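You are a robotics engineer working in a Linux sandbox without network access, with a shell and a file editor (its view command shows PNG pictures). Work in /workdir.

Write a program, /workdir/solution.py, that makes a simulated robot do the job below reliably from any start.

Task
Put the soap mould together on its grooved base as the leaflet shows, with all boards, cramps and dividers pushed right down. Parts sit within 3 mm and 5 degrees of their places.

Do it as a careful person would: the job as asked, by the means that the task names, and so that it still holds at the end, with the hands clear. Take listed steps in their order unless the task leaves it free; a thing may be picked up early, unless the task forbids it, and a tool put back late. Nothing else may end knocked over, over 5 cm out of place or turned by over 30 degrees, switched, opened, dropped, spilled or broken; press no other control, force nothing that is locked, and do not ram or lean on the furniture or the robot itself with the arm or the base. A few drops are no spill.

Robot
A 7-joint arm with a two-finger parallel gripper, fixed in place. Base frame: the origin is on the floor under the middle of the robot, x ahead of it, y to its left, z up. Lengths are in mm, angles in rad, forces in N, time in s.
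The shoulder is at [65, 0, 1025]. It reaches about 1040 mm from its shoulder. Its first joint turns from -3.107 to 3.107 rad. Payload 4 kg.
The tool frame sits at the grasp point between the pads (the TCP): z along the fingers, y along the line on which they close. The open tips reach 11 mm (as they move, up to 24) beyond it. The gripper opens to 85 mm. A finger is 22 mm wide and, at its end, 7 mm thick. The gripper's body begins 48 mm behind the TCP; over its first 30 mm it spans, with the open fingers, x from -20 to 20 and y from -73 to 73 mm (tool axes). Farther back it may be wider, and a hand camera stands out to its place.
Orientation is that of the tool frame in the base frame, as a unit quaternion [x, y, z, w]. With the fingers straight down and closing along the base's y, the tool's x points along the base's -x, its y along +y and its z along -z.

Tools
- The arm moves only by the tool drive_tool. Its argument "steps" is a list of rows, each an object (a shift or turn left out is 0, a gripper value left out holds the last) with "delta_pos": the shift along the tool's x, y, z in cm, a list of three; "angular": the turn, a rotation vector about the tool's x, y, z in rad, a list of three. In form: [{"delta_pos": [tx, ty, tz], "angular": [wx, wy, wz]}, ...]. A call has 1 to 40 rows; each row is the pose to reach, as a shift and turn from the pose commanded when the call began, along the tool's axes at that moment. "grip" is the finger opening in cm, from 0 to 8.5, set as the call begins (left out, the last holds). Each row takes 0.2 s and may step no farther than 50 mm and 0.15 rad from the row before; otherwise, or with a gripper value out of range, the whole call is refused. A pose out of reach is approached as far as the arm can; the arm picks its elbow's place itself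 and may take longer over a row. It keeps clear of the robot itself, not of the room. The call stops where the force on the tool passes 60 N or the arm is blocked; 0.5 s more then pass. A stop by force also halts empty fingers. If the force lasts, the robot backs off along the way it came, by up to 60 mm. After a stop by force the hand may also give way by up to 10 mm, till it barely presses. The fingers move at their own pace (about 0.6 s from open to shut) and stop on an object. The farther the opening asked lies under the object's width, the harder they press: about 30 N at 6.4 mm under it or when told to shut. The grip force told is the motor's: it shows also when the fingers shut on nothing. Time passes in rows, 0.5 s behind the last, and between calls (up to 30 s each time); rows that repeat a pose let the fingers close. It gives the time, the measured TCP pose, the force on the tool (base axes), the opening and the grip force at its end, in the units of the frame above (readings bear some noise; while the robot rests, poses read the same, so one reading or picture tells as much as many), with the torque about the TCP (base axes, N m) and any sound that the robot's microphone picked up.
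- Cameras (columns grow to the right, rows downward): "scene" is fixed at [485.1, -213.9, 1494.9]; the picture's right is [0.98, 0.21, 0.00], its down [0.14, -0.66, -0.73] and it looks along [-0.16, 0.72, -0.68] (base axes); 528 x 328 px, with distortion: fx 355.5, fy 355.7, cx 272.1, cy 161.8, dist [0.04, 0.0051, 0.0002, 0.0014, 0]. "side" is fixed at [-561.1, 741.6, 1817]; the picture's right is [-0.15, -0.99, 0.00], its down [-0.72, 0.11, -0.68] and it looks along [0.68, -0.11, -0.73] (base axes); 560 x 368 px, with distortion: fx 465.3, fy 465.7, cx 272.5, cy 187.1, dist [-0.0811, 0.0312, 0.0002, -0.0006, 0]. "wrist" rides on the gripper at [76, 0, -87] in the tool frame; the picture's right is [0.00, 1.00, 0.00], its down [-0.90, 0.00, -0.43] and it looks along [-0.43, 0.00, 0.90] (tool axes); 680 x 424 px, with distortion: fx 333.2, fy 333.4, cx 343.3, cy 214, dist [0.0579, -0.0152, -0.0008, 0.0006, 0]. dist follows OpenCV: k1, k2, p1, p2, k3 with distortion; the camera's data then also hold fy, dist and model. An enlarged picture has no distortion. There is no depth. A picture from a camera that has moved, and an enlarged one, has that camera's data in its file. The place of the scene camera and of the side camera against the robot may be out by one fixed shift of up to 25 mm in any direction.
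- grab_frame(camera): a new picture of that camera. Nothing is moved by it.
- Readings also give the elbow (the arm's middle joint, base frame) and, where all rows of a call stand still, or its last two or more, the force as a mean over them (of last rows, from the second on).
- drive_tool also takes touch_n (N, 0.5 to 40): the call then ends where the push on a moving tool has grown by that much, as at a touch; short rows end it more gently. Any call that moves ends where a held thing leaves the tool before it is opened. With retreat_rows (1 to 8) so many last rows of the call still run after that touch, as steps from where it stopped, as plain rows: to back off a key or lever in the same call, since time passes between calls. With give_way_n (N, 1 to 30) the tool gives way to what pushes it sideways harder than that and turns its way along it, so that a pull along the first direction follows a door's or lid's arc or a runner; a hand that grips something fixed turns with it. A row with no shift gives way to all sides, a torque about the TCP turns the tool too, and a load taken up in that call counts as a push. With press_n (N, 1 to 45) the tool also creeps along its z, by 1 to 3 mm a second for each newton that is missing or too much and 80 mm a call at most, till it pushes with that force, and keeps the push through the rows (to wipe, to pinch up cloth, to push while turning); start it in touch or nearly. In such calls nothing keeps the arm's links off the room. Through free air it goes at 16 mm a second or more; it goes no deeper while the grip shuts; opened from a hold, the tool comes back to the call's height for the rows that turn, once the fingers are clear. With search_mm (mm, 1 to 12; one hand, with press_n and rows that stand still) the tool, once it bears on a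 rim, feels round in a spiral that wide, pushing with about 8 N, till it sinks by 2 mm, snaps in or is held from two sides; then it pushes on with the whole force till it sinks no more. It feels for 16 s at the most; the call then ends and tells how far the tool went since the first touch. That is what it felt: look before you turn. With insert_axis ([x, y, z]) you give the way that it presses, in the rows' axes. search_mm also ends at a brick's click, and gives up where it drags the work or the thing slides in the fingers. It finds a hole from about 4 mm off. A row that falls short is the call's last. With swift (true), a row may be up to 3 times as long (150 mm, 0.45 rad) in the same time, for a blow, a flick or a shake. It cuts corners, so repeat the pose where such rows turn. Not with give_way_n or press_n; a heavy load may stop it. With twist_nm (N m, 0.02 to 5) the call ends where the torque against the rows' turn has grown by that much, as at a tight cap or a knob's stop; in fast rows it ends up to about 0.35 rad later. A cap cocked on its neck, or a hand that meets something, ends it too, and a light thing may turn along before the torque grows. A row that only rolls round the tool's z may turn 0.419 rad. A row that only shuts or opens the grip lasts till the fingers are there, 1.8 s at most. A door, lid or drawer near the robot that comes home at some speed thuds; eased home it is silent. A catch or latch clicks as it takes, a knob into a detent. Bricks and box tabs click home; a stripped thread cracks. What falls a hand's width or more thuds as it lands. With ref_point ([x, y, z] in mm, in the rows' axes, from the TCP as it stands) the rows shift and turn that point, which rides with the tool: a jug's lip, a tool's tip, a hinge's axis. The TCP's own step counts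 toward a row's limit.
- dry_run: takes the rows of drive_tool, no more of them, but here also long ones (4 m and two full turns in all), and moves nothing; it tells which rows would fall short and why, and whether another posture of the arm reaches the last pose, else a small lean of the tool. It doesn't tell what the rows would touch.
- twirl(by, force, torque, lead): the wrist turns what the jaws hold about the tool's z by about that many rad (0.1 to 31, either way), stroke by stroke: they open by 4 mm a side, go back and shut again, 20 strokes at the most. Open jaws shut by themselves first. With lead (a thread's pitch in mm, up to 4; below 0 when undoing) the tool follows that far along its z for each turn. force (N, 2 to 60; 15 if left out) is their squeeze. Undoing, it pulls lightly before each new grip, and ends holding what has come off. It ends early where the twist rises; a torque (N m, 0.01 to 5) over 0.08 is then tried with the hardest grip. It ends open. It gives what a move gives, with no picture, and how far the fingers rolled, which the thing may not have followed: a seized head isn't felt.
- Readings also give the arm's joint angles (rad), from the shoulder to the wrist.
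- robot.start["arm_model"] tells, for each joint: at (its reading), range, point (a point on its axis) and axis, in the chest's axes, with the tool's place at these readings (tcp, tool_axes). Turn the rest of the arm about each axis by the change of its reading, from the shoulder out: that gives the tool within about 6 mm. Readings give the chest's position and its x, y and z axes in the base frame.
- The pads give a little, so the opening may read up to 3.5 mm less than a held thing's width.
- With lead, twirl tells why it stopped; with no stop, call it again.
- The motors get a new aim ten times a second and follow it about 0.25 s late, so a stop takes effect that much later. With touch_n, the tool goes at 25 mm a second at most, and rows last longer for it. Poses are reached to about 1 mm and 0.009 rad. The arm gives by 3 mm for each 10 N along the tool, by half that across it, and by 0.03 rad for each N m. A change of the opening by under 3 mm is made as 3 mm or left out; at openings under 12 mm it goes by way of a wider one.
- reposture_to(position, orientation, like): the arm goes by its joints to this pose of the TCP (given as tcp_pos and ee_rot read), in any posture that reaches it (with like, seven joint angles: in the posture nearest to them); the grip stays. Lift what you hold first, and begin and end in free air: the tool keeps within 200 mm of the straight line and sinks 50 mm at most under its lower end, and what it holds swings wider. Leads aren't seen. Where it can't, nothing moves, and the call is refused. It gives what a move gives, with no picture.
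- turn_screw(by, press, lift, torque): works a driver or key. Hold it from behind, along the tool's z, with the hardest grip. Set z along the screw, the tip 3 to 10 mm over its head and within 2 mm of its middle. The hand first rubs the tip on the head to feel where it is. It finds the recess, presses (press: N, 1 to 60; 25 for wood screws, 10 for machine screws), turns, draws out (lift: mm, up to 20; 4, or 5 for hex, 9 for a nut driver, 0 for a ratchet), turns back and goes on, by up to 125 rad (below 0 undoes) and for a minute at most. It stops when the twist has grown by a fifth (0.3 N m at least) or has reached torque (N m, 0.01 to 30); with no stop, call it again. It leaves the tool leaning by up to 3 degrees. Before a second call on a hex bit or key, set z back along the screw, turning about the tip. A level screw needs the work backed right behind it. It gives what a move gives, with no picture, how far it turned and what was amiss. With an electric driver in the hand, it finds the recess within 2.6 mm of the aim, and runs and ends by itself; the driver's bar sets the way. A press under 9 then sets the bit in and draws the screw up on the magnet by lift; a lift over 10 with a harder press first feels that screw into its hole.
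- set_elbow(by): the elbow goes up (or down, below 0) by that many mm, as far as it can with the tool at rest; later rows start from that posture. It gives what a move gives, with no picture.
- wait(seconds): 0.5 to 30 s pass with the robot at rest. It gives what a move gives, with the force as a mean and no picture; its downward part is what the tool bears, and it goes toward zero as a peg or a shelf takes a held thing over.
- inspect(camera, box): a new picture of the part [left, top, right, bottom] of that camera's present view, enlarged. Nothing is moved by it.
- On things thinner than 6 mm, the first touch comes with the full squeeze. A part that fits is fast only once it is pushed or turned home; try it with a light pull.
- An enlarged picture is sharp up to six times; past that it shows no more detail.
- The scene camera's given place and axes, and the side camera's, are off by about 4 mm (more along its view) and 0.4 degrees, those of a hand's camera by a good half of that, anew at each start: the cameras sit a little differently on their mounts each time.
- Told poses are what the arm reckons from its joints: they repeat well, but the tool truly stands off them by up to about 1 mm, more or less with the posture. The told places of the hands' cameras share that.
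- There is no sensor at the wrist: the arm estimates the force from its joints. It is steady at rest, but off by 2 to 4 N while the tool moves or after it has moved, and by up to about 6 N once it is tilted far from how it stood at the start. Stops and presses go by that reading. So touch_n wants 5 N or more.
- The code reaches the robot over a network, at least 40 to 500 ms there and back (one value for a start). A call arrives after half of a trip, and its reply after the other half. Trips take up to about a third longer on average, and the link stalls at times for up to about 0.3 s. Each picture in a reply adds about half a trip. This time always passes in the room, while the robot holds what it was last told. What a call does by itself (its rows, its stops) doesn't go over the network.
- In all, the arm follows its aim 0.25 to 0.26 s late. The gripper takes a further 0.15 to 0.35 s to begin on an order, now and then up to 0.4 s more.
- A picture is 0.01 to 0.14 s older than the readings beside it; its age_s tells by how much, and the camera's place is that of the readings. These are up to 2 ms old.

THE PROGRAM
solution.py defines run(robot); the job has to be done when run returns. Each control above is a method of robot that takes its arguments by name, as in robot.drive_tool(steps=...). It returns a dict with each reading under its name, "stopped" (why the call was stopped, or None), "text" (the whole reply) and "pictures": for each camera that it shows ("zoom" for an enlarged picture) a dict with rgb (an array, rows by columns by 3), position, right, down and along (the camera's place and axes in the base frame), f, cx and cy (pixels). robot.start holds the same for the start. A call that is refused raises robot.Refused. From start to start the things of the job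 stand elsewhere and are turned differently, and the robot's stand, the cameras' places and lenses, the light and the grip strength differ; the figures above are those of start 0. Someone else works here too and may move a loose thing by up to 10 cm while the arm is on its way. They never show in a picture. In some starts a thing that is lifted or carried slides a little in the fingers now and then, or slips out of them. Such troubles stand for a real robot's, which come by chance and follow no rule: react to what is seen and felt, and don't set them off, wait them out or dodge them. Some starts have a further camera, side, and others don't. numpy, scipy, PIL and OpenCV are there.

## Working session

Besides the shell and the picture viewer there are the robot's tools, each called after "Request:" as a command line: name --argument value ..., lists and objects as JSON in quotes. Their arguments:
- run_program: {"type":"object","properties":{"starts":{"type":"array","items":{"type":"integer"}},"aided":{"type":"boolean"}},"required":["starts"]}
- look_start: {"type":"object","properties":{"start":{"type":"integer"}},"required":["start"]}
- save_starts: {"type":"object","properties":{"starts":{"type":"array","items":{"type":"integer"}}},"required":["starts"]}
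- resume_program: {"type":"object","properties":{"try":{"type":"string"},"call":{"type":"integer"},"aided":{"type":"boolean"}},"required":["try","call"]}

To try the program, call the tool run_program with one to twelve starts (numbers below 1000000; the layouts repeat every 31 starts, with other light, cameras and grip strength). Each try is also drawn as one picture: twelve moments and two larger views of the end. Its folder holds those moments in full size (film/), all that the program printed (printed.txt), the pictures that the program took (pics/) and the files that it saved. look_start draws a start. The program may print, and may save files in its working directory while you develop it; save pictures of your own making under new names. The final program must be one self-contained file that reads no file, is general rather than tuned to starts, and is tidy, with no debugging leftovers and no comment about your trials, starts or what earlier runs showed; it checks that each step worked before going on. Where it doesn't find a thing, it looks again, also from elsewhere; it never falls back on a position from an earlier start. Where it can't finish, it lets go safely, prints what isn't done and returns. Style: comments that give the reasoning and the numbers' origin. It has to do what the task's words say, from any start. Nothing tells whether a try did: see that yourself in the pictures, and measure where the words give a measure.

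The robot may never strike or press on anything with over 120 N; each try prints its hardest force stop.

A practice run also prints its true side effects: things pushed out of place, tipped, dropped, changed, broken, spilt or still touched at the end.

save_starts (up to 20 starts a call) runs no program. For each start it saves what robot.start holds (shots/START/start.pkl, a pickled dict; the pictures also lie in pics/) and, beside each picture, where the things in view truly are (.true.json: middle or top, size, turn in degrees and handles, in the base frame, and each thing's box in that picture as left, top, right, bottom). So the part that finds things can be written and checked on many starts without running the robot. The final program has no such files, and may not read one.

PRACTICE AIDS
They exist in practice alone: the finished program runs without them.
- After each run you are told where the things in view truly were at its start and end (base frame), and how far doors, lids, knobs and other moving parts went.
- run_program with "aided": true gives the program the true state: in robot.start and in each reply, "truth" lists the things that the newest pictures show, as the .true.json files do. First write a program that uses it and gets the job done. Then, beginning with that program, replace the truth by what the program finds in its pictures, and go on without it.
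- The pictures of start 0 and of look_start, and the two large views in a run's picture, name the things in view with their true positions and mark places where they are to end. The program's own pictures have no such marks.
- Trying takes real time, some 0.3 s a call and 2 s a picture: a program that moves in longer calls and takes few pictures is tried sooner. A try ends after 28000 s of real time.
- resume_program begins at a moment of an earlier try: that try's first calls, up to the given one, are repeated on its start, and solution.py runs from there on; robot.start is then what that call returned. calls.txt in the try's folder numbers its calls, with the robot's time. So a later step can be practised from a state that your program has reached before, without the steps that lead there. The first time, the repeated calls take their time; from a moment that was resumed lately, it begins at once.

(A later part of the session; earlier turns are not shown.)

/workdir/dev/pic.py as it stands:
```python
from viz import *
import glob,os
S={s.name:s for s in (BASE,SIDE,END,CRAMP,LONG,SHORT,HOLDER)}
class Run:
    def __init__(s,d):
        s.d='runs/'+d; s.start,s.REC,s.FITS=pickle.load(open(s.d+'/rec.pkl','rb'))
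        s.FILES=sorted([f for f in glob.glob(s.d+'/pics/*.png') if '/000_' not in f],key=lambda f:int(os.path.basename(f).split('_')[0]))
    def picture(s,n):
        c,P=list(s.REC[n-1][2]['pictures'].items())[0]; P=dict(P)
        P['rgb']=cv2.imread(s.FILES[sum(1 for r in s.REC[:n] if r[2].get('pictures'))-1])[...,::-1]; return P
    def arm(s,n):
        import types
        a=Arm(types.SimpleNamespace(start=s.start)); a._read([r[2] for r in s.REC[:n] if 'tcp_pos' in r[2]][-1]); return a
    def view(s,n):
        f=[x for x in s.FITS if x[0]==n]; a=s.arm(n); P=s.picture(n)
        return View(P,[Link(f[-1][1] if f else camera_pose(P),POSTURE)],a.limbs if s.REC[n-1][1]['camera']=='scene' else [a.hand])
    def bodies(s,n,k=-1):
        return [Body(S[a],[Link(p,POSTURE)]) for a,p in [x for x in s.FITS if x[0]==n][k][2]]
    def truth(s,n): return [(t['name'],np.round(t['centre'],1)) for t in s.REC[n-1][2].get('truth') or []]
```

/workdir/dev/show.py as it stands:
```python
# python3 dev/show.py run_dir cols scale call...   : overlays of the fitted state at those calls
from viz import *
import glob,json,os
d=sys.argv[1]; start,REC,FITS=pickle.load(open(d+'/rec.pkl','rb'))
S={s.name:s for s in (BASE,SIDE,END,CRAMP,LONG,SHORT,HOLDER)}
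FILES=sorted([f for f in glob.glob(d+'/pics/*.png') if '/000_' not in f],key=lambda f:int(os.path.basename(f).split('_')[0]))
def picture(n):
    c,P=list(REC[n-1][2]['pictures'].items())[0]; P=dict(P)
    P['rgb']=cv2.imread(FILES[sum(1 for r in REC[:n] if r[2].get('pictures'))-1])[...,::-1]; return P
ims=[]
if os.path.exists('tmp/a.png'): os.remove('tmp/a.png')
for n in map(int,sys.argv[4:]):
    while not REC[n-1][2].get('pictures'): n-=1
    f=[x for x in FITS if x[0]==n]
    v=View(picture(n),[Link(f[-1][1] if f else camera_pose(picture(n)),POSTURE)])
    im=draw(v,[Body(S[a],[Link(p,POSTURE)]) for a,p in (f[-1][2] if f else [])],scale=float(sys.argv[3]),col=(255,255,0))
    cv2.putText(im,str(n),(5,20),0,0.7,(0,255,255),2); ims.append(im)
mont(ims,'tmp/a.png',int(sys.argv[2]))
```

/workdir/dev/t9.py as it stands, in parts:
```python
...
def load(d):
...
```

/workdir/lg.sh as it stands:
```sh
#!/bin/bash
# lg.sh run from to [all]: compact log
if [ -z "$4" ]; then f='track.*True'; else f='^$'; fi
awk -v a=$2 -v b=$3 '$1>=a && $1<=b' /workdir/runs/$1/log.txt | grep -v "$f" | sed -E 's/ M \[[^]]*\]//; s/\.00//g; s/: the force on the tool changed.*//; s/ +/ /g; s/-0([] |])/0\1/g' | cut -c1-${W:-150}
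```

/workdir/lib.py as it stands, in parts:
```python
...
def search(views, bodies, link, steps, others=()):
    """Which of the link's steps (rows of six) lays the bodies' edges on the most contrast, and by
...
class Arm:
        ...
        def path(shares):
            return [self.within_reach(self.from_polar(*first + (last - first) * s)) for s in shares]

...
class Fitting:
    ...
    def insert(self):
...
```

Request:
run_program --starts '[2,3,4,6,10,15]' --aided true

```text
start 2: the program ran to its end; ended at 1341 s after 774 calls; force stops 0; side effects: none; picture: runs/036_start2/film.png
truly, at the start (base frame, mm): grooved mould base middle [473.0, 441.0, 753.0], turned -39.0 degrees; long mould side middle [291.0, 584.0, 773.0], turned 50.0 degrees; short mould end middle [210.0, 741.0, 770.0], turned 40.0 degrees; dark wooden cramp middle [471.0, 235.0, 764.0], turned 64.0 degrees; long mould side middle [283.0, 661.0, 773.0], turned 49.0 degrees; short mould end middle [132.0, 637.0, 770.0], turned 121.0 degrees; dark wooden cramp middle [280.0, 387.0, 764.0], turned 15.0 degrees; long white divider middle [639.0, 201.0, 785.0], turned 53.0 degrees; short white divider middle [675.0, 174.0, 785.0], turned -37.0 degrees; short white divider middle [711.0, 147.0, 785.0], turned -37.0 degrees; short white divider middle [747.0, 120.0, 785.0], turned -37.0 degrees; divider holder middle [693.0, 160.0, 757.0], turned -37.0 degrees; leaflet middle [650.0, 589.0, 875.0], turned -46.0 degrees
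truly, at the end (base frame, mm): grooved mould base middle [473.0, 441.0, 753.0], turned -39.0 degrees; long mould side middle [512.0, 489.0, 788.0], turned 141.0 degrees; short mould end middle [569.0, 364.0, 792.0], turned 141.0 degrees; dark wooden cramp middle [359.0, 533.0, 809.0], turned -39.0 degrees; long mould side middle [435.0, 393.0, 788.0], turned -39.0 degrees; short mould end middle [378.0, 518.0, 792.0], turned -39.0 degrees; dark wooden cramp middle [588.0, 350.0, 809.0], turned 141.0 degrees; long white divider middle [376.0, 521.0, 886.0], turned -39.0 degrees; short white divider middle [675.0, 174.0, 785.0], turned -37.0 degrees; short white divider middle [710.0, 147.0, 785.0], turned -37.0 degrees; short white divider middle [746.0, 120.0, 785.0], turned -37.0 degrees
The mould is not finished: a long divider is not to be found. Parts not in place: long divider, short divider, short divider, short divider.
real 1370 s ['266:DROP divider 0.70', '304:down0', '321:long divider is no longer where it was', '354:a long divider is not to be found', '383:arm falls short', '386:a long divider is not to be found', '418:a long divider is not to be found', '449:a long divider is not to be found', '478:arm falls short', '481:a long divider is not to be found', '506:a long divider is not to be found', '537:a long divider is not to be found', '569:a long divider is not to be found', '601:a long divider is not to be found', '630:arm falls short', '633:a long divider is not to be found', '665:a long divider is not to be found', '696:a long divider is not to be found', '725:arm falls short', '728:a long divider is not to be found', '760:a long divider is not to be found']

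start 3: the program ran to its end; ended at 1282 s after 753 calls; force stops 0; side effects: none; picture: runs/036_start3/film.png
truly, at the start (base frame, mm): grooved mould base middle [510.0, 441.0, 741.0], turned -48.0 degrees; long mould side middle [360.0, 598.0, 761.0], turned 38.0 degrees; short mould end middle [248.0, 768.0, 758.0], turned 162.0 degrees; dark wooden cramp middle [428.0, 260.0, 752.0], turned 38.0 degrees; long mould side middle [327.0, 617.0, 761.0], turned 40.0 degrees; short mould end middle [256.0, 625.0, 758.0], turned 143.0 degrees; dark wooden cramp middle [312.0, 410.0, 752.0], turned 41.0 degrees; long white divider middle [642.0, 189.0, 773.0], turned 51.0 degrees; short white divider middle [676.0, 160.0, 773.0], turned -39.0 degrees; short white divider middle [711.0, 132.0, 773.0], turned -39.0 degrees; short white divider middle [746.0, 103.0, 773.0], turned -39.0 degrees
truly, at the end (base frame, mm): grooved mould base middle [510.0, 441.0, 741.0], turned -48.0 degrees; long mould side middle [556.0, 483.0, 776.0], turned 132.0 degrees; short mould end middle [593.0, 350.0, 780.0], turned 132.0 degrees; dark wooden cramp middle [609.0, 332.0, 797.0], turned -47.0 degrees; long mould side middle [465.0, 399.0, 776.0], turned -48.0 degrees; short mould end middle [428.0, 532.0, 780.0], turned -48.0 degrees; dark wooden cramp middle [411.0, 550.0, 797.0], turned 132.0 degrees; long white divider middle [597.0, 345.0, 874.0], turned -48.0 degrees; short white divider middle [676.0, 160.0, 773.0], turned -39.0 degrees; short white divider middle [711.0, 132.0, 773.0], turned -39.0 degrees; short white divider middle [746.0, 103.0, 773.0], turned -39.0 degrees
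The mould is not finished: a long divider is not to be found. Parts not in place: long divider, short divider, short divider, short divider.
real 1338 s ['257:DROP divider 0.75', '295:down0', '310:long divider is no longer where it was', '342:a long divider is not to be found', '373:a long divider is not to be found', '404:a long divider is not to be found', '435:a long divider is not to be found', '466:a long divider is not to be found', '499:a long divider is not to be found', '531:a long divider is not to be found', '562:a long divider is not to be found', '593:a long divider is not to be found', '624:a long divider is not to be found', '656:a long divider is not to be found', '687:a long divider is not to be found', '718:a long divider is not to be found', '749:a long divider is not to be found']

start 4: the program ran to its end; ended at 1783 s after 1183 calls; force stops 0; side effects: none; picture: runs/036_start4/film.png
truly, at the start (base frame, mm): grooved mould base middle [344.0, 476.0, 756.0], turned -40.0 degrees; long mould side middle [188.0, 625.0, 776.0], turned 47.0 degrees; short mould end middle [52.0, 607.0, 773.0], turned -30.0 degrees; dark wooden cramp middle [269.0, 316.0, 767.0], turned 45.0 degrees; long mould side middle [143.0, 629.0, 776.0], turned 49.0 degrees; short mould end middle [19.0, 743.0, 773.0], turned -80.0 degrees; dark wooden cramp middle [195.0, 441.0, 767.0], turned 48.0 degrees; long white divider middle [564.0, 306.0, 788.0], turned 49.0 degrees; short white divider middle [598.0, 276.0, 788.0], turned -41.0 degrees; short white divider middle [632.0, 247.0, 788.0], turned -41.0 degrees; short white divider middle [666.0, 218.0, 788.0], turned -41.0 degrees; leaflet middle [507.0, 781.0, 878.0], turned -26.0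 degrees
truly, at the end (base frame, mm): grooved mould base middle [344.0, 476.0, 756.0], turned -40.0 degrees; long mould side middle [305.0, 428.0, 791.0], turned -40.0 degrees; short mould end middle [439.0, 397.0, 795.0], turned 140.0 degrees; dark wooden cramp middle [458.0, 382.0, 813.0], turned 140.0 degrees; long mould side middle [384.0, 523.0, 791.0], turned 140.0 degrees; short mould end middle [249.0, 554.0, 796.0], turned -40.0 degrees; dark wooden cramp middle [232.0, 570.0, 812.0], turned -40.0 degrees; long white divider middle [345.0, 475.0, 802.0], turned -40.0 degrees; short white divider middle [343.0, 473.0, 850.0], turned 139.0 degrees; short white divider middle [300.0, 513.0, 803.0], turned -39.0 degrees; short white divider middle [391.0, 437.0, 802.0], turned -40.0 degrees; leaflet middle [507.0, 781.0, 878.0], turned -26.0 degrees; divider holder middle [615.0, 261.0, 760.0], turned -41.0 degrees
The mould is not finished: the base is no longer where it was. Parts not in place: short divider.
real 2137 s ['247:DROP divider 0.92', '317:divider@69', '354:DROP divider 0.79', '438:a short divider is not to be found', '467:arm falls short', '470:a short divider is not to be found', '522:down2', '539:short divider is no longer where it was', '577:down0', '602:down2', '619:short divider is no longer where it was', '659:down0', '684:down2', '756:divider@69', '760:base is no longer where it was', '806:base is no longer where it was', '852:base is no longer where it was', '898:base is no longer where it was', '944:base is no longer where it was', '991:base is no longer where it was', '1037:base is no longer where it was', '1083:base is no longer where it was', '1129:base is no longer where it was', '1175:base is no longer where it was']

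start 6: the program ran to its end; ended at 1445 s after 762 calls; force stops 0; side effects: none; picture: runs/036_start6/film.png
truly, at the start (base frame, mm): grooved mould base middle [660.0, 180.0, 759.0], turned -87.0 degrees; long mould side middle [650.0, 414.0, 779.0], turned 9.0 degrees; short mould end middle [478.0, 542.0, 775.0], turned 158.0 degrees; dark wooden cramp middle [503.0, 173.0, 770.0], turned 2.0 degrees; long mould side middle [654.0, 468.0, 779.0], turned 7.0 degrees; short mould end middle [634.0, 628.0, 775.0], turned 111.0 degrees; dark wooden cramp middle [532.0, 277.0, 770.0], turned 5.0 degrees; long white divider middle [676.0, -59.0, 791.0], turned 20.0 degrees; short white divider middle [692.0, -101.0, 791.0], turned -70.0 degrees; short white divider middle [707.0, -143.0, 791.0], turned -70.0 degrees; short white divider middle [723.0, -185.0, 791.0], turned -70.0 degrees; divider holder middle [700.0, -122.0, 763.0], turned -70.0 degrees
truly, at the end (base frame, mm): grooved mould base middle [660.0, 179.0, 759.0], turned -87.0 degrees; long mould side middle [599.0, 176.0, 794.0], turned -87.0 degrees; short mould end middle [655.0, 302.0, 797.0], turned -87.0 degrees; dark wooden cramp middle [669.0, 32.0, 815.0], turned 93.0 degrees; long mould side middle [722.0, 182.0, 794.0], turned 93.0 degrees; short mould end middle [667.0, 56.0, 797.0], turned 93.0 degrees; dark wooden cramp middle [653.0, 326.0, 815.0], turned 93.0 degrees; long white divider middle [661.0, 179.0, 805.0], turned 93.0 degrees; short white divider middle [658.0, 238.0, 805.0], turned 93.0 degrees; short white divider middle [641.0, -300.0, 750.0], turned 90.0 degrees; short white divider middle [723.0, -184.0, 791.0], turned -70.0 degrees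; divider holder middle [701.0, -120.0, 763.0], turned -70.0 degrees; unwrapped green soap cube middle [1077.0, -306.0, 770.0], turned -71.0 degrees
on.py", line 1978, in w
    if before: before(self,*a,**k)
               ~~~~~~^^^^^^^^^^^^^
TypeError: <lambda>() got an unexpected keyword argument 'anyhow'

real 1535 s ['256:DROP divider 0.33', '282:drag', '320:fingers met something beside long divide', '353:fingers met something beside long divide', '387:fingers met something beside long divide', '420:a long divider is not to be found', '457:down0', '484:down2', '601:DROP divider 0.40', '639:down0', '640:row 5: held thing left tool; commanded p', '678:down0', '703:down2', '721:short divider is no longer where it was', '759:down1', '760:row 4: held thing left tool; commanded p']

start 10: the program ran to its end; ended at 1556 s after 823 calls; force stops 0; side effects: none; picture: runs/036_start10/film.png
truly, at the start (base frame, mm): grooved mould base middle [425.0, 427.0, 756.0], turned -49.0 degrees; long mould side middle [234.0, 537.0, 776.0], turned 46.0 degrees; short mould end middle [104.0, 583.0, 773.0], turned -167.0 degrees; dark wooden cramp middle [381.0, 217.0, 767.0], turned 44.0 degrees; long mould side middle [193.0, 548.0, 776.0], turned 46.0 degrees; short mould end middle [166.0, 719.0, 773.0], turned -148.0 degrees; dark wooden cramp middle [247.0, 277.0, 767.0], turned 51.0 degrees; long white divider middle [574.0, 226.0, 788.0], turned 45.0 degrees; short white divider middle [606.0, 194.0, 788.0], turned -45.0 degrees; short white divider middle [638.0, 162.0, 788.0], turned -45.0 degrees; short white divider middle [669.0, 130.0, 788.0], turned -45.0 degrees
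truly, at the end (base frame, mm): grooved mould base middle [425.0, 427.0, 756.0], turned -49.0 degrees; long mould side middle [379.0, 387.0, 791.0], turned -49.0 degrees; short mould end middle [506.0, 334.0, 795.0], turned 131.0 degrees; dark wooden cramp middle [521.0, 315.0, 812.0], turned 131.0 degrees; long mould side middle [473.0, 467.0, 791.0], turned 131.0 degrees; short mould end middle [346.0, 520.0, 795.0], turned -49.0 degrees; dark wooden cramp middle [331.0, 539.0, 812.0], turned 131.0 degrees; long white divider middle [518.0, 320.0, 889.0], turned 131.0 degrees; short white divider middle [606.0, 194.0, 788.0], turned -45.0 degrees; short white divider middle [638.0, 162.0, 788.0], turned -45.0 degrees; short white divider middle [669.0, 130.0, 788.0], turned -45.0 degrees
The mould is not finished: a long divider is not to be found. Parts not in place: long divider, short divider, short divider, short divider.
real 1535 s ['88:ng side@15', '280:DROP divider 0.47', '319:down1', '344:down0', '360:long divider is no longer where it was', '393:a long divider is not to be found', '422:arm falls short', '425:a long divider is not to be found', '457:a long divider is not to be found', '489:a long divider is not to be found', '518:arm falls short', '521:a long divider is not to be found', '553:a long divider is not to be found', '581:arm falls short', '584:a long divider is not to be found', '612:arm falls short', '615:a long divider is not to be found', '647:a long divider is not to be found', '676:arm falls short', '679:a long divider is not to be found', '711:a long divider is not to be found', '742:a long divider is not to be found', '771:arm falls short', '774:a long divider is not to be found', '806:a long divider is not to be found']

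start 15: the program ran to its end; ended at 1482 s after 1084 calls; force stops 0; side effects: none; picture: runs/036_start15/film.png
truly, at the start (base frame, mm): grooved mould base middle [480.0, 447.0, 746.0], turned -38.0 degrees; long mould side middle [324.0, 616.0, 766.0], turned 47.0 degrees; short mould end middle [118.0, 581.0, 763.0], turned 7.0 degrees; dark wooden cramp middle [411.0, 230.0, 757.0], turned -124.0 degrees; long mould side middle [244.0, 583.0, 766.0], turned 49.0 degrees; short mould end middle [75.0, 665.0, 763.0], turned -55.0 degrees; dark wooden cramp middle [259.0, 393.0, 757.0], turned 36.0 degrees; long white divider middle [638.0, 216.0, 778.0], turned 70.0 degrees; short white divider middle [680.0, 201.0, 778.0], turned -20.0 degrees; short white divider middle [723.0, 186.0, 778.0], turned -20.0 degrees; short white divider middle [765.0, 171.0, 778.0], turned -20.0 degrees
truly, at the end (base frame, mm): grooved mould base middle [479.0, 448.0, 746.0], turned -38.0 degrees; long mould side middle [441.0, 399.0, 781.0], turned -38.0 degrees; short mould end middle [382.0, 524.0, 785.0], turned -38.0 degrees; dark wooden cramp middle [595.0, 359.0, 802.0], turned 142.0 degrees; long mould side middle [517.0, 498.0, 781.0], turned 142.0 degrees; short mould end middle [577.0, 374.0, 785.0], turned 142.0 degrees; dark wooden cramp middle [363.0, 538.0, 802.0], turned 142.0 degrees; long white divider middle [479.0, 449.0, 792.0], turned 142.0 degrees; short white divider middle [526.0, 413.0, 793.0], turned 142.0 degrees; short white divider middle [432.0, 485.0, 792.0], turned -38.0 degrees; short white divider middle [479.0, 449.0, 793.0], turned -39.0 degrees; divider holder middle [715.0, 193.0, 750.0], turned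 -25.0 degrees; leaflet middle [702.0, 571.0, 868.0], turned -50.0 degrees
real 1935 s ['280:DROP divider 0.83', '354:DROP divider 0.52', '530:a short divider is not to be found', '559:arm falls short', '562:a short divider is not to be found', '601:a short divider is not to be found', '640:drag', '674:arm falls short', '684:drag', '728:drag', '757:drag', '786:drag', '840:row 2: held thing left tool; commanded p', '877:row 4: held thing left tool; commanded p', '915:down0', '941:down2', '1035:proud ort end', '1035:proud ort end', '1046:proud ort end', '1046:proud ort end', '1057:proud ort end', '1057:proud ort end', '1068:proud ort end']
```

```bash
cd /workdir; W=170 ./lg.sh 036_start2 288 322 all | grep -v "truth-est.*True"; python3 dev/show.py runs/036_start2 3 0.62 303 304 307 308 320 321
```

```text
 288 351.5 drive [-39.80 218.21 -18.96|-172 0 360]x9 F [0.9 1.2 -1.2] w 0.0 
 291 351.5 EXAMINE long divider True [648.3 281.4 795.2] up [-0.37 -0.91 0.19] miss [-0.25177529 -0.37160839 0.83255371]
 291 351.5 SURVEY level 741.7 mount [-1.57 0.90 -0.04|-2 2 -3] [('base', [473.0, 442.0, 742.0], 141), ('short divider', [675.0, 175.0, 750.0], -127), ('short divider', [7
 291 351.5 PICK long divider [639.9 248.0 788.6] x 0.0 pitch 0.78 depth 3.7 roll 0
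 292 355.8 drive [12.91 0 -27.08|0 0 0]x6 F [-0.3 1.7 -2.3] w 0.0 
 293 358.6 drive [3.38 -141.97 128.44|-237 -64 310]x11 {'grip': 7.8} F [0.5 -0.4 -2.6] w 78.4 
 295 358.6 track long divider True 0.86/39 0.92/48 [0.36 -0.73 0.29|-2 -4 -2] top[-0.71 0.64 0.27|0 0 0]
 296 360.6 drive [-19.81 -4.52 65.34|-2 4 2]x5 F [0.6 -0.2 -0.5] w 78.4 
 298 360.6 track long divider True 0.81/54 0.90/37 [0.05 -0.27 0.26|6 3 0] top[-0.67 0.55 0.25|0 1 0]
 299 362.6 drive [0.18 0.54 16.35|5 -4 2]x5 {'touch_n': 10.0} F [-1.4 -0.5 0.7] w 78.4 
 301 362.6 track long divider True 0.84/39 0.91/34 [0.01 0.12 -0.12|-1 -1 0] top[-0.51 0.37 -0.02|0 0 0]
 302 364.8 drive [0 0 0|0 0 0]x4 {'grip': 0.0} F [-1.1 -0.6 0.5] w 67.3 
 304 364.8 track long divider held True 0.77/37 0.83/33 [1.08 0.83 -0.26|3 -4 2] 
 304 364.8 SETDOWN [389.9 553.0 885.2] up [-1.0 0.0 -0.0] polar [1.1 608.1 898.8 1.7 -0.0 -0.8 0.0]
 305 373.9 drive [-188.85 -183.16 -313.75|569 18 -2715]x39 F [0.7 -1.1 -1.4] w 67.3 
 306 377.5 drive [15.27 -1.01 0.78|-52 -799 -114]x15 F [0.6 0.0 -2.0] w 67.3 
 308 377.5 track long divider held True 0.68/36 0.79/23 [-0.75 -0.17 1.70|-2 7 1] 
 309 378.7 drive [-0.75 -0.39 1.75|0 7 2]x1 F [0.4 0.0 -2.6] w 67.3 
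 311 378.7 track long divider held True 0.68/36 0.81/23 [0.08 -0.03 -0.13|0 1 1] 
 312 379.9 drive [0.02 -0.05 -0.15|-1 1 0]x1 F [0.5 -0.1 -2.7] w 67.3 
 313 385.6 drive [86.83 -0.75 85.70|0 0 0]x25 {'touch_n': 10.0} F [-0.4 1.1 -1.9] w 67.3 stopped in row 25
 315 387.5 drive [0 0 0|0 0 0]x4 {'grip': 7.9} F [-0.5 1.0 -2.6] w 79.5 
 315 387.5 let go, up [-1. -02 -02] low 23.0
 316 389.3 drive [0 0 -45|0 0 0]x6 F [-0.2 -0.4 -4.2] w 79.5 
 316 389.3 PICK long divider [390.6 553.7 886.1] x 0.0 pitch -0.78 depth 28 roll 0
 317 392.5 drive [-99.70 0.79 -99.05|0 0 0]x9 F [-1.4 -1.2 -1.5] w 79.5 
 318 402.9 drive [64.40 -78.73 84.34|1 1054 2020]x39 {'grip': 1.5} F [0.3 0.1 -3.0] w 14.8 
 319 403.9 drive [-9.41 0.02 9.27|0 0 0]x2 {'grip': 1.5} F [-0.9 -0.2 -0.9] w 14.8 
 321 403.9 track long divider False 0.19/27 0.17/49 [0 0 0|0 0 0] top[-0.51 0.37 -0.02|0 0 0]
 321 403.9 TROUBLE the long divider is no longer where it was
 321 403.9 CAUGHT Trouble the long divider is no longer where it was
 322 406.1 drive [0 0 -45|0 0 0]x6 F [0.3 2.0 -4.3] w 14.8 
```

View /workdir/tmp/a.png

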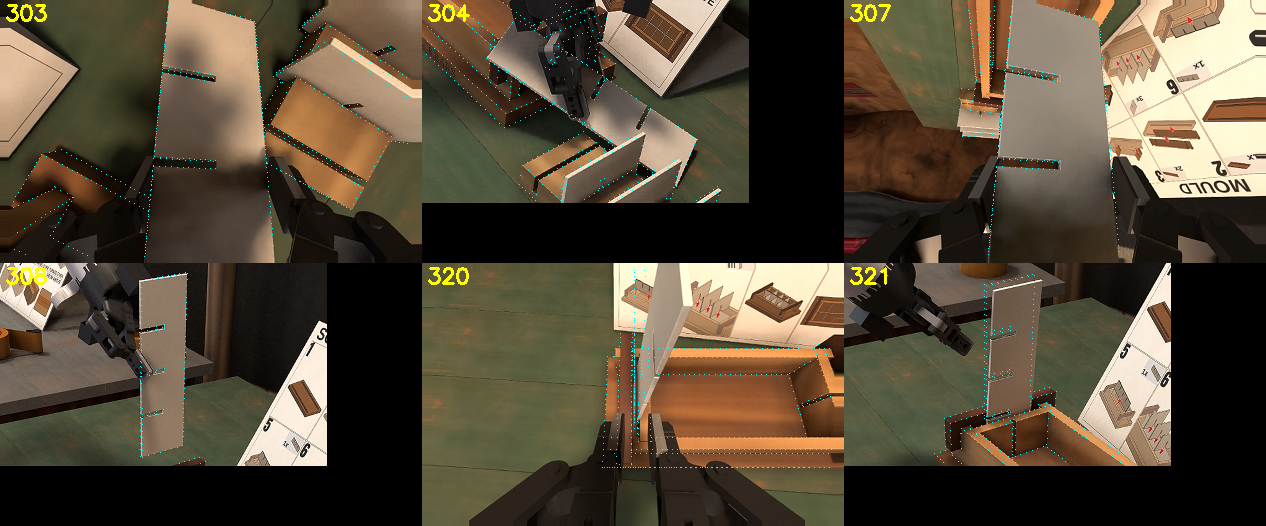

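```bash
cd /workdir && W=150 ./lg.sh 036_start4 588 620 all | grep -v "track short divider True" | cut -c1-150 | head -34; python3 dev/show.py runs/036_start4 3 0.62 529 538 539 609 618 619
```

```text
 588 938.3 drive [0 0 -45|0 0 0]x6 F [0.8 1.4 -0.5] w 82.8 
 588 938.3 PICK short divider [263.9 588.7 822.2] x 0.0 pitch 0.78 depth 28 roll 0
 589 941.2 drive [44.27 0.29 -44.29|0 0 0]x7 F [1.1 3.0 -1.7] w 82.8 
 590 944.5 repos {'position': [279.6, 530.5, 971.0], 'like': [0.7881950556866069, 0.7124048615792126, 0.0, 1.3695379003258357, -0.8300768772777346, 1.
 591 955.6 drive [35.72 -67.21 33.63|-1111 -1 1111]x36 {'grip': 1.5} F [2.9 2.0 -2.1] w 15.2 
 594 958.4 drive [-34.44 -5.03 55.67|0 -17 -1]x5 F [2.4 1.4 -1.3] w 15.2 
 597 962.6 drive [-0.18 0.08 51.10|-9 12 -12]x13 {'touch_n': 10.0} F [2.4 1.2 -1.2] w 15.2 
 600 965.4 drive [0 0 0|0 0 0]x4 {'grip': 0.0} F [3.9 0.6 -1.7] w 4.0 
 602 965.4 track short divider held True 0.96/7 0.90/16 [-0.02 -0.55 -0.16|-1 -11 0] 
 602 965.4 track truth-est [0.4 -0.0 -0.7] True
 602 965.4 SETDOWN [101.2 643.7 745.0] up [0.0 0.0 1.0] polar [1.6 623.3 796.3 2.0 -0.0 -0.8 0.0]
 603 975.0 drive [51.49 -168.38 -124.71|984 -287 -2373]x39 F [1.6 2.1 0.1] w 4.0 
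 604 979.0 drive [7.63 4.38 68.71|-48 -782 -115]x16 F [2.6 1.1 -2.7] w 4.0 
 606 979.0 track short divider held True 0.83/7 0.85/13 [-0.26 0.32 0.43|3 -10 -5] 
 606 979.0 track truth-est [-1.2 0.5 -0.7] True
 607 980.7 drive [-0.06 0.34 -0.46|2 -10 -5]x1 F [2.8 -0.4 -2.5] w 4.0 
 609 980.7 track short divider held True 0.74/7 0.82/14 [-0.03 0.08 0.12|1 3 0] 
 609 980.7 track truth-est [-1.1 0.5 -0.8] True
 610 982.5 drive [-0.09 0.07 0.11|-1 3 -1]x1 F [2.9 0.0 -2.4] w 4.0 
 611 988.3 drive [86.59 0.64 85.94|0 0 0]x25 {'touch_n': 10.0} F [2.9 0.6 -1.8] w 4.0 
 612 990.9 drive [28.39 0.21 28.18|0 0 0]x27 {'touch_n': 6} F [2.9 0.1 -1.1] w 4.0 stopped in row 9
 614 993.3 drive [0 0 0|0 0 0]x4 {'grip': 1.6} F [2.7 0.3 -1.3] w 16.0 
 614 993.3 let go, up [-04 05 1. ] low 1.2
 615 995.3 drive [0 0 -45|0 0 0]x6 F [2.3 0.6 -1.9] w 16.0 
 615 995.3 PICK short divider [101.5 643.7 746.4] x 0 pitch 0.15 depth 25 roll 0
 616 997.6 drive [-52.53 -0.81 -51.59|0 0 0]x7 F [3.4 0.1 -2.3] w 16.0 
 617 1002.6 drive [-68.17 0.19 53.07|-5 940 4]x21 {'grip': 1.5} F [1.4 1.2 1.1] w 16.0 
 619 1002.6 track short divider False 0.20/11 0.07/32 [0 0 0|0 0 0] top[0.51 0.03 0.18|0 1 0]
 619 1002.6 TROUBLE the short divider is no longer where it was
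 619 1002.6 CAUGHT Trouble the short divider is no longer where it was
 620 1005.4 drive [0 0 -45|0 0 0]x6 F [1.1 0.6 0.8] w 16.0 
```

View /workdir/tmp/a.png

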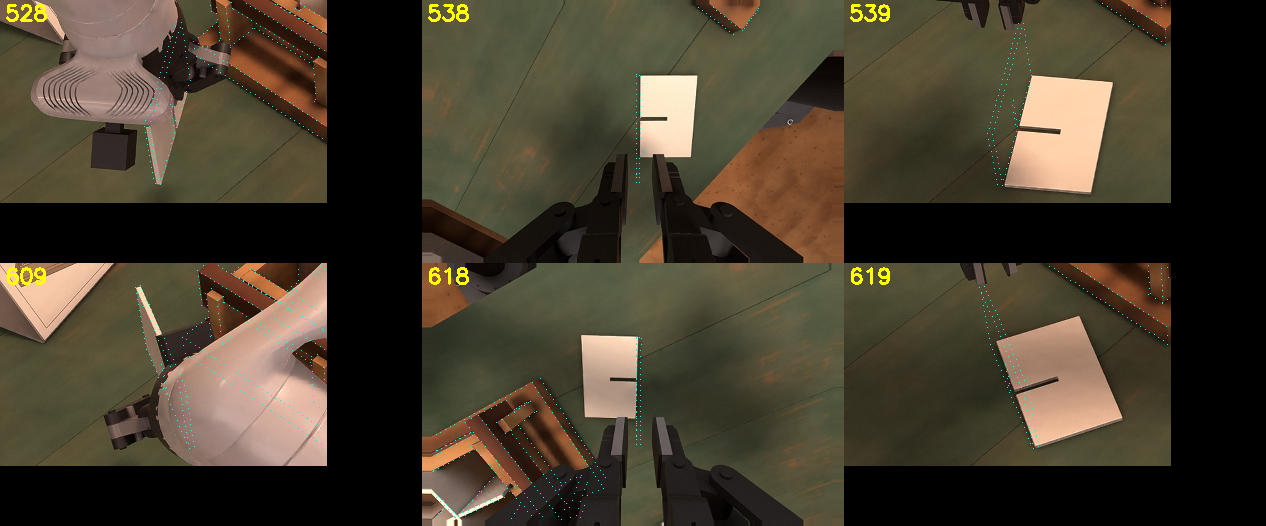

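```bash
cd /workdir && W=150 ./lg.sh 036_start4 748 762 all | grep -v "truth-est.*True" | cut -c1-150; W=150 ./lg.sh 036_start4 790 807 all | grep -v "drive" | cut -c1-150; python3 dev/show.py runs/036_start4 2 0.8 759 760 805 806
```

```text
 749 1206.7 drive [0 0.51 0|8 0 -1]x1 F [3.1 3.0 4.2] w 4.0 
 750 1206.7 lined 81 x 0.6 y 0.3 -0.3 z -0.5 -0.8
 751 1208.5 drive [-1.65 0 10.99|0 0 0]x3 {'touch_n': 25.0} F [-0.4 -1.3 14.7] w 4.0 
 753 1208.5 track short divider held True 0.87/9 0.76/30 [0.02 0.04 -0.03|0 1 -1] 
 753 1208.5 track base True 0.76/222 0.78/148 [-0.07 -0.08 0|0 0 0] top[0.63 -0.13 0.22|0 -1 1]
 754 1210.6 drive [-1.01 0 6.71|0 0 0]x2 {'touch_n': 25.0} F [-3.4 -7.1 20.7] w 4.0 
 756 1210.6 track short divider held True 0.92/9 0.78/28 [-1.34 -0.03 0.17|-1 -85 -2] 
 756 1210.6 track base True 0.74/229 0.77/154 [-0.01 0.36 0|0 0 -1] top[0.65 0.02 0.46|1 0 1]
 756 1210.6 sunk 69 x -0.0 y 0.3 -0.1 z 6.6 -3.1 F [-5.7 -2.0 21.3] lag 10.5 MISS
 757 1213.1 drive [1.86 0 -12.41|0 0 0]x4 F [1.5 -0.5 -1.4] w 4.0 
 758 1214.1 drive [5.60 -0.17 -6.84|4 -70 -5]x1 F [1.3 0.3 -2.5] w 4.0 
 760 1214.1 track short divider held True 0.86/10 0.74/32 [0.15 -0.10 0.81|1 -12 2] 
 760 1214.1 track base False 0.35/240 0.35/143 [0 0 0|0 0 0] top[0.65 0.02 0.46|1 0 1]
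 760 1214.1 TROUBLE the base is no longer where it was
 760 1214.1 CAUGHT Trouble the base is no longer where it was
 792 1262.9 track short divider True 0.95/11 0.80/37 [0.87 -0.04 -0.68|0 1 1] top[-0.34 -0.09 -0.29|0 0 1]
 795 1265.5 track short divider True 0.84/13 0.80/33 [-0.26 0.04 0.35|3 0 0] top[-0.37 0.04 -0.24|1 -1 1]
 798 1268.9 track short divider True 0.85/15 0.81/25 [-0.29 0.04 0.27|-3 -1 1] top[-0.05 0.13 0.09|1 0 1]
 801 1271.7 track short divider held True 0.88/9 0.78/28 [0.05 -0.27 -0.13|-1 5 -5] 
 801 1271.7 track truth-est [-0.1 -0.0 0.2] True
 801 1271.7 PUT short divider [0.0 0.0 22.0]
 803 1271.7 track short divider held True 0.88/9 0.78/28 [0.04 0.01 -0.04|0 0 0] 
 803 1271.7 track truth-est [-0.1 -0.0 0.2] True
 803 1271.7 track base True 0.75/231 0.77/147 [0.29 -0.28 0|0 0 0] top[0.51 -0.25 0.46|0 1 0]
 806 1275.1 track short divider held True 0.84/9 0.71/32 [-0.06 -0.11 0.80|0 1 1] 
 806 1275.1 track truth-est [0.1 0.8 -1.0] True
 806 1275.1 track base False 0.43/226 0.36/140 [0 0 0|0 0 0] top[0.51 -0.25 0.46|0 1 0]
 806 1275.1 TROUBLE the base is no longer where it was
 806 1275.1 CAUGHT Trouble the base is no longer where it was
```

View /workdir/tmp/a.png

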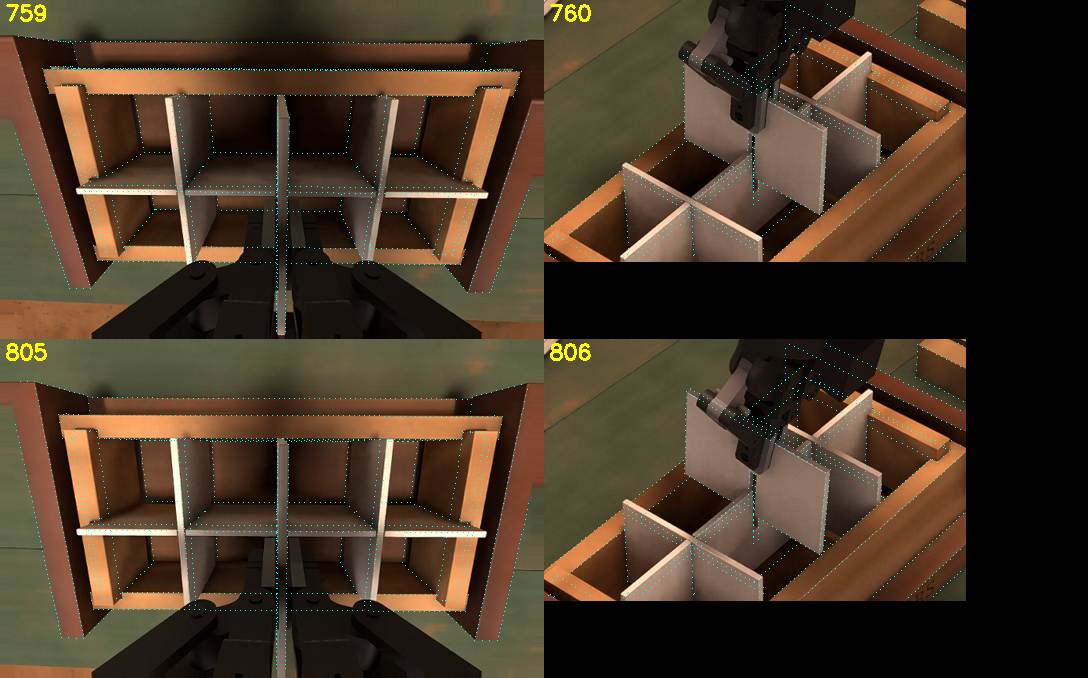

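```bash
cd /workdir && cat > dev/gate.py <<'EOF'
import sys,glob; sys.path.insert(0,'dev')
from pic import *
import re
for d in sorted(sum([glob.glob('runs/'+p) for p in sys.argv[1:]],[])):
    r=Run(d[5:]); rows=[]; cur=None; te=0; F=None; out=[]
    for l in open(d+'/log.txt'):
        w=l.split()
        if len(w)<3: continue
        if w[2]=='PUT': cur=[] if w[3:5]==['short','divider'] else None; tes=[]; out.append((cur,tes))
        if cur is None: continue
        if 'truth-est [' in l: tes.append(float(l.split('[')[1].split()[0]))
        if w[2]=='drive': F=float(re.search(r' F \[(.*?)\]',l)[1].split()[2])
        if w[2] in('lined','sunk'):
            n=int(w[0]); p=[x for x in r.FITS if x[0]<=n][-1][2][-1][1]; sg=np.sign(p[:2,0]@p[:2,3])
            cur.append(('%s%s:%+.1f/%.0f%s'%(w[2][0],w[3],sg*float(w[5]),F,'!' if 'MISS' in l else ''),sg))
    for cur,tes in out:
        if cur: print(d[5:8]+d[14:].rjust(3),'e%+.1f'%(np.mean(tes[:8] or [0])*cur[0][1]),' '.join(c[0] for c in cur[:6]))
EOF
python3 dev/gate.py '033*' '036_start4' '036_start15'
```

```text
033 35 e-0.3 l95:-0.1/-1 s84:+1.2/7 s80:+1.4/8 l81:-0.0/6 s69:+0.8/7 s60:+1.0/8
033 35 e-0.2 l95:-0.1/-1 s84:+0.6/4 s80:+0.7/5 l81:+0.3/4 s69:-0.1/5 s60:-0.0/4
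033 35 e-0.0 l95:+0.1/-1 s84:-0.1/3 s80:+0.3/4 l80:+0.0/4 s69:+0.8/4 s60:+0.7/5
033 38 e-0.3 l95:-0.2/0 s84:+0.4/6 s80:+0.9/11 l80:-0.2/8 s69:-0.1/10 s60:-0.1/12
033 38 e-0.2 l95:-0.0/-0 s84:+0.5/6 s80:+1.1/2 l77:+0.4/2 s69:-0.5/8 s60:-0.5/4
033 38 e-0.1 l95:-0.1/2 s84:+0.2/6 s80:+0.5/6 l81:+0.1/4 s69:+0.1/5 s60:-0.2/6
033 42 e+0.9 l95:-0.1/1 s84:-0.1/5 s80:-0.2/5 l81:-0.2/5 s69:-0.6/6 s60:+0.0/4
033 42 e-0.1 l95:-0.3/2 s84:+0.3/8 s80:+0.3/6 l79:+0.3/6 s69:+0.3/8 s60:+0.3/6
033 42 e-0.2 l95:+0.1/0 s84:+0.7/8 s80:+0.6/8 l79:+0.4/6 s69:+0.3/10 s60:+0.5/10
033 44 e+0.3 l95:-0.2/0 s84:-0.5/4 s80:+0.3/6 l81:+0.3/6 s69:+0.7/7 s60:-0.3/6
033 44 e+0.1 l95:+0.1/1 s84:-0.4/7 s80:-0.3/4 l78:-0.2/4 s69:-0.3/5 s60:-0.1/7
033 44 e-0.3 l95:-0.1/1 s84:-0.1/5 s80:+0.5/9 l80:-0.2/7 s69:+0.3/10 s60:+1.1/10
033 48 e+0.5 l95:-0.1/-2 s84:+0.7/3 s80:+1.0/4 l81:-0.2/1 s69:-0.5/2 s60:-0.7/6
033 48 e+0.6 l95:+0.0/-1 s84:-0.1/5 s80:-0.2/3 l79:-0.2/3 s69:+0.1/11 s60:+0.2/10
033 48 e+0.6 l95:+0.1/1 s84:+0.3/8 s80:+0.4/9 l81:+0.1/8 s69:+0.1/6 s60:-0.0/8
033 52 e+0.2 l95:-0.3/2 s84:+1.7/9 s80:+2.0/10 l82:+1.2/8 s69:-0.5/7 s60:-0.6/9
033 52 e+0.3 l95:+0.4/1 s84:+0.5/5 s80:+0.6/6 l81:+0.4/6 s69:-0.1/5 s60:-0.1/5
033 52 e-0.1 l95:+0.1/1 s84:+1.4/6 s80:+1.5/6 l81:+0.2/5 s69:-0.3/6 s60:-0.3/6
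033 53 e-0.6 l95:+0.3/0 s84:+0.5/7 s80:+0.7/6 l80:-0.1/6 s69:+0.2/6 s60:-0.1/6
033 53 e-0.2 l95:-0.2/-0 s84:+1.3/9 s80:+2.0/12 l82:+0.5/8 s69:+1.1/22! l80:-0.1/-2
033 53 e-0.2 l95:+0.4/1 s84:+0.9/5 s80:+1.6/6 l80:+0.4/5 s69:-0.8/5 s60:-1.1/7
033 55 e-0.0 l95:-0.3/1 s84:+0.7/8 s80:+1.2/8 l81:+0.5/4 s69:-0.2/7 s60:-0.5/8
033 55 e-0.1 l95:-0.1/1 s84:-0.0/4 s80:-0.0/5 l81:-0.3/2 s69:+0.1/6 s60:+0.5/7
033 55 e+0.1 l95:-0.2/1 s84:+0.4/6 s80:+0.6/10 l82:+0.3/9 s69:+0.6/12 s60:+0.3/12
033 56 e-0.4 l95:-0.3/0 s84:+0.5/4 s80:+0.4/6 l81:+0.3/1 s69:+1.3/5 s60:+1.2/5
033 56 e+0.0 l95:-0.2/1 s84:-0.5/7 s80:+0.2/5 l78:+0.0/1 s69:-0.2/4 s60:-0.3/2
033 56 e+0.6 l95:+0.4/1 s84:-0.1/4 s80:-0.1/6 l81:+0.3/4 s69:+0.8/9 s60:+0.5/7
033 58 e-0.0 l95:+0.1/1 s84:+0.6/6 s80:+0.7/6 l80:+0.0/6 s69:+0.2/5 s60:-0.5/6
033 58 e+0.1 l95:-0.0/-0 s84:+0.2/7 s80:+0.7/8 l81:+0.1/9 s69:-0.0/8 s60:+0.1/10
033 58 e+0.1 l95:+0.1/1 s84:+0.3/5 s80:+1.2/6 l81:+0.4/5 s69:-0.2/6 s60:-0.9/3
033 59 e+0.6 l95:+0.3/0 s84:+1.3/6 s80:+1.4/6 l80:+0.2/5 s69:-0.8/5 s60:-0.7/4
033 59 e+0.2 l95:+0.0/0 s84:+0.5/4 s80:-0.2/4 l81:-0.2/4 s69:-0.1/6 s60:+0.1/6
033 59 e-0.2 l95:+0.0/1 s84:-0.0/6 s80:+0.3/9 l81:+0.3/9 s69:+0.2/9 s60:-0.0/9
033 60 e+0.1 l95:+0.0/2 s84:+0.9/7 s80:+0.2/10 l81:+0.2/10 s69:+0.0/10 s60:-0.4/11
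033 60 e-0.1 l95:+0.2/1 s84:+0.5/6 s80:+0.9/8 l81:+0.3/6 s69:+0.4/8 s60:+0.0/9
033 60 e+0.0 l95:+0.2/2 s84:+0.6/6 s80:+0.7/6 l80:-0.0/4 s69:+0.3/6 s60:+0.0/6
036 15 e-0.0 l95:+0.3/2 s84:+1.1/7 s80:+1.1/7 l80:-0.0/4 s69:+0.4/7 s60:+0.6/6
036 15 e-0.0 l95:-0.3/0 s84:+1.6/6 s80:+1.5/8 l81:+0.4/6 s69:+1.0/7 s60:+0.7/6
036 15 e+0.2 l95:+0.2/1 s84:+1.4/5 s80:+2.1/6 l81:+0.3/5 s69:-0.7/6 s60:-0.6/8
036  4 e-0.2 l95:+0.1/-1 s84:+0.6/8 s80:+0.9/6 l81:+0.2/4 s69:+0.3/20! l80:-0.4/-0
036  4 e+0.0 l95:-0.2/0 s84:-0.2/2 s80:-0.2/4 l80:-0.2/4 s69:-0.2/2 s60:-0.4/2
036  4 e-0.1 l95:+0.1/0 s84:+1.2/6 s80:+1.4/8 l81:+0.6/4 s69:-0.0/21!
```

```bash
cd /workdir && cat > dev/tz.py <<'EOF'
import sys,pickle,numpy as np
# python3 dev/tz.py RUN name : calls at which the true height of such parts (near the base) changes
start,REC,_=pickle.load(open('runs/%s/rec.pkl'%sys.argv[1],'rb')); last=None; out=[]
for n,(name,kw,r) in enumerate(REC,1):
    T=r.get('truth') or []; b=[t for t in T if 'base' in t['name']]
    if not b or not r.get('pictures'): continue
    z=[round(t['centre'][2]-b[0]['centre'][2]) for t in T if sys.argv[2] in t['name']]
    if len(z)==int(sys.argv[3]) and z!=last and max(z)<70: out.append('%d:%s'%(n,z)); last=z
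print(' '.join(out))
EOF
for r in 033_start42 036_start15; do python3 dev/tz.py $r "mould end" 2; grep -E " PUT " runs/$r/log.txt | awk '{printf "%s:%s ",$1,$4$5}'; echo; done; W=150 ./lg.sh 036_start15 1030 1084 | grep -E "proud short end|touch_n" | cut -c1-130
```

```text
3:[16, 16] 96:[17, 16] 113:[39, 16] 116:[38, 16] 126:[38, 17] 141:[38, 39] 144:[38, 38] 249:[39, 38] 255:[41, 41] 421:[40, 41] 432:[40, 38] 443:[38, 38]
36:longside 69:longside 97:shortend 127:shortend 155:cramp[147.0 195:cramp[-147.0 232:longdivider 266:shortdivider 313:shortdivider 358:shortdivider 
2:[17, 17] 131:[39, 17] 163:[39, 39] 322:[39, 53] 327:[39, 55] 329:[39, 44] 333:[39, 39] 339:[42, 42] 496:[41, 42] 529:[41, 41] 1001:[41, 42] 1008:[41, 41] 1041:[41, 42] 1063:[41, 39] 1074:[39, 39]
34:longside 69:longside 104:shortend 145:shortend 177:cramp[-147.0 223:cramp[147.0 276:longdivider 318:longdivider 350:shortdivider 396:shortdivider 473:shortdivider 967:shortdivider 
1035 1412.2 proud short end [2.2 2.6] 0.78 truth-est 0.2
1035 1412.2 proud short end [2.5 2.9] 0.65 truth-est -0.3
1037 1419.7 drive [0 0 48.74|0 0 0]x10 {'touch_n': 40} F [-3.5 -3.3 3.9] w 0.0 stopped in row 9
1046 1428.4 proud short end [2.5 2.5] 0.82 truth-est 0.1
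1046 1428.4 proud short end [2.4 3.0] 0.67 truth-est 0.7
1048 1435.9 drive [0 0 48.76|0 0 0]x10 {'touch_n': 40} F [-3.2 -3.0 6.0] w 0.0 stopped in row 9
1057 1444.6 proud short end [2.6 2.2] 0.86 truth-est 0.3
1057 1444.6 proud short end [1.9 3.5] 0.78 truth-est 0.7
1059 1452.3 drive [0 0 49.16|0 0 0]x10 {'touch_n': 40} F [-4.5 -1.4 4.7] w 0.0 stopped in row 10
1068 1461.2 proud short end [3.3 1.3] 0.84 truth-est 0.2
1068 1461.2 proud short end [-0.5 -0.2] 0.86 truth-est 0.8
1070 1468.7 drive [0 0 48.74|0 0 0]x10 {'touch_n': 40} F [-1.8 -1.7 4.9] w 0.0 stopped in row 9
1079 1477.4 proud short end [0.2 0.2] 0.83 truth-est 0.4
1079 1477.4 proud short end [-0.2 -0.1] 0.86 truth-est 0.5
```

```bash
cd /workdir && W=150 ./lg.sh 033_start42 243 256 | cut -c1-150; cat > dev/pressz.py <<'EOF'
import sys,glob; sys.path.insert(0,'dev')
from pic import *
import re
# per start: drag force of the long divider, end heights before/after its press
for d in sorted(sum([glob.glob('runs/'+p) for p in sys.argv[1:]],[])):
    r=Run(d[5:]); on=False; F=[]
    def hz(n):
        for m in range(n,n+8):
            T=r.REC[m-1][2].get('truth') or []; b=[t for t in T if 'base' in t['name']]
            if b and r.REC[m-1][2].get('pictures'): return [round(t['centre'][2]-b[0]['centre'][2]) for t in T if 'mould end' in t['name'] or 'long white' in t['name']]
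    for l in open(d+'/log.txt'):
        w=l.split()
        if len(w)<3: continue
        if w[2]=='PUT': on=w[3:5]==['long','divider']; F=[]
        if on and "'touch_n': 25" in l: F.append(float(re.search(r' F \[(.*?)\]',l)[1].split()[2])); n0=int(w[0])
        if on and "'touch_n': 40" in l:
            n=int(w[0]); print(d[5:],F,hz(n0),hz(n),'tcp z',r.REC[n-1][2]['tcp_pos'][2]-r.REC[n-2][2]['tcp_pos'][2],r.REC[n-1][2]['stopped'][:130]); on=False
EOF
python3 dev/pressz.py '033*' '036_start15' '036_start4' | cut -c1-250
```

```text
 244 329.4 drive [0.02 0.01 2.43|0 0 0]x1 {'touch_n': 25.0} F [-0.9 2.6 6.6] w 3.8 
 246 329.4 sunk 69 x -0.2 y 0.0 0.1 z 0.1 0.5 F [-2.2 1.7 6.6] lag 2.4 
 247 333.4 drive [0.34 0.19 49.31|0 0 0]x13 {'touch_n': 25.0} F [-0.8 1.1 8.5] w 3.8 
 248 334.3 drive [-0.03 -0.02 -4.53|0 0 0]x1 F [-1.2 2.6 2.6] w 3.8 
 250 336.5 drive [0 0 0|0 0 0]x4 {'grip': 1.6} F [-0.8 1.9 1.1] w 16.1 
 250 336.5 let go, up [-02 03 1. ] low 21.8
 251 338.0 drive [-0.27 -0.15 -39.86|0 0 0]x4 F [-0.5 1.4 -0.7] w 16.1 
 252 340.3 drive [-0.80 -0.08 0.01|-5 6 -500]x8 {'grip': 0.0} F [1.2 2.2 0.9] w 0.0 
 253 343.0 drive [0 0 45.85|0 0 0]x10 {'touch_n': 40} F [0.0 0.3 5.1] w 0.0 stopped in row 10
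 254 344.4 drive [-2.16 3.30 -41.45|-18 -9 0]x3 F [0.3 1.5 1.8] w 0.0 
 256 344.4 proud long divider [0.1 -0.1] 0.82 truth-est 0.0
 256 344.4 PICK short divider [678.1 229.8 739.3] x 0 pitch 0.15 depth 25 roll 0
033_start35 [4.9, 6.2, 10.1] [39, 39, 47] [40, 39, 46] tcp z -11.800000000000068 stopped in row 10: the force on the tool changed by as much as was asked; the commanded pose now lies on the row's line, as far al
033_start38 [3.1, 5.8] [39, 39, 47] [39, 39, 46] tcp z -9.799999999999955 stopped in row 10: the force on the tool changed by as much as was asked; the commanded pose now lies on the row's line, as far al
033_start42 [5.8, 6.6, 8.5] [39, 38, 46] [41, 41, 46] tcp z -11.200000000000045 stopped in row 10: the force on the tool changed by as much as was asked; the commanded pose now lies on the row's line, as far al
033_start44 [5.9, 7.1, 9.1] [39, 39, 46] [39, 39, 46] tcp z -11.599999999999909 stopped in row 9: the force on the tool changed by as much as was asked; the commanded pose now lies on the row's line, as far alo
033_start48 [4.3, 6.5] [39, 39, 46] [39, 39, 46] tcp z -11.899999999999977 stopped in row 9: the force on the tool changed by as much as was asked; the commanded pose now lies on the row's line, as far alo
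033_start52 [4.1, 6.9, 8.7] [39, 39, 47] [39, 39, 46] tcp z -11.599999999999909 stopped in row 10: the force on the tool changed by as much as was asked; the commanded pose now lies on the row's line, as far al
033_start53 [3.9, 5.3, 9.5] [39, 39, 47] [39, 39, 46] tcp z -11.899999999999977 stopped in row 10: the force on the tool changed by as much as was asked; the commanded pose now lies on the row's line, as far al
033_start55 [4.8, 9.2] [39, 39, 46] [39, 39, 46] tcp z -11.5 stopped in row 10: the force on the tool changed by as much as was asked; the commanded pose now lies on the row's line, as far al
033_start56 [6.1, 7.2] [38, 38, 46] [40, 40, 46] tcp z -11.399999999999977 stopped in row 10: the force on the tool changed by as much as was asked; the commanded pose now lies on the row's line, as far al
033_start58 [4.3, 5.4, 7.3] [38, 38, 46] [38, 38, 46] tcp z -12.0 stopped in row 10: the force on the tool changed by as much as was asked; the commanded pose now lies on the row's line, as far al
033_start59 [4.4, 6.9, 9.7] [38, 38, 46] [38, 38, 46] tcp z -11.600000000000023 stopped in row 10: the force on the tool changed by as much as was asked; the commanded pose now lies on the row's line, as far al
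033_start60 [4.8, 5.6] [38, 38, 46] [39, 39, 46] tcp z -12.099999999999909 stopped in row 10: the force on the tool changed by as much as was asked; the commanded pose now lies on the row's line, as far al
036_start15 [2.3, 6.3] [39, 39, 46] [42, 42, 46] tcp z -12.100000000000023 stopped in row 10: the force on the tool changed by as much as was asked; the commanded pose now lies on the row's line, as far al
036_start4 [] [39, 39, 46] [39, 39, 46] tcp z -56.200000000000045 stopped in row 19: the force on the tool changed by as much as was asked; the commanded pose now lies on the row's line, as far al
```

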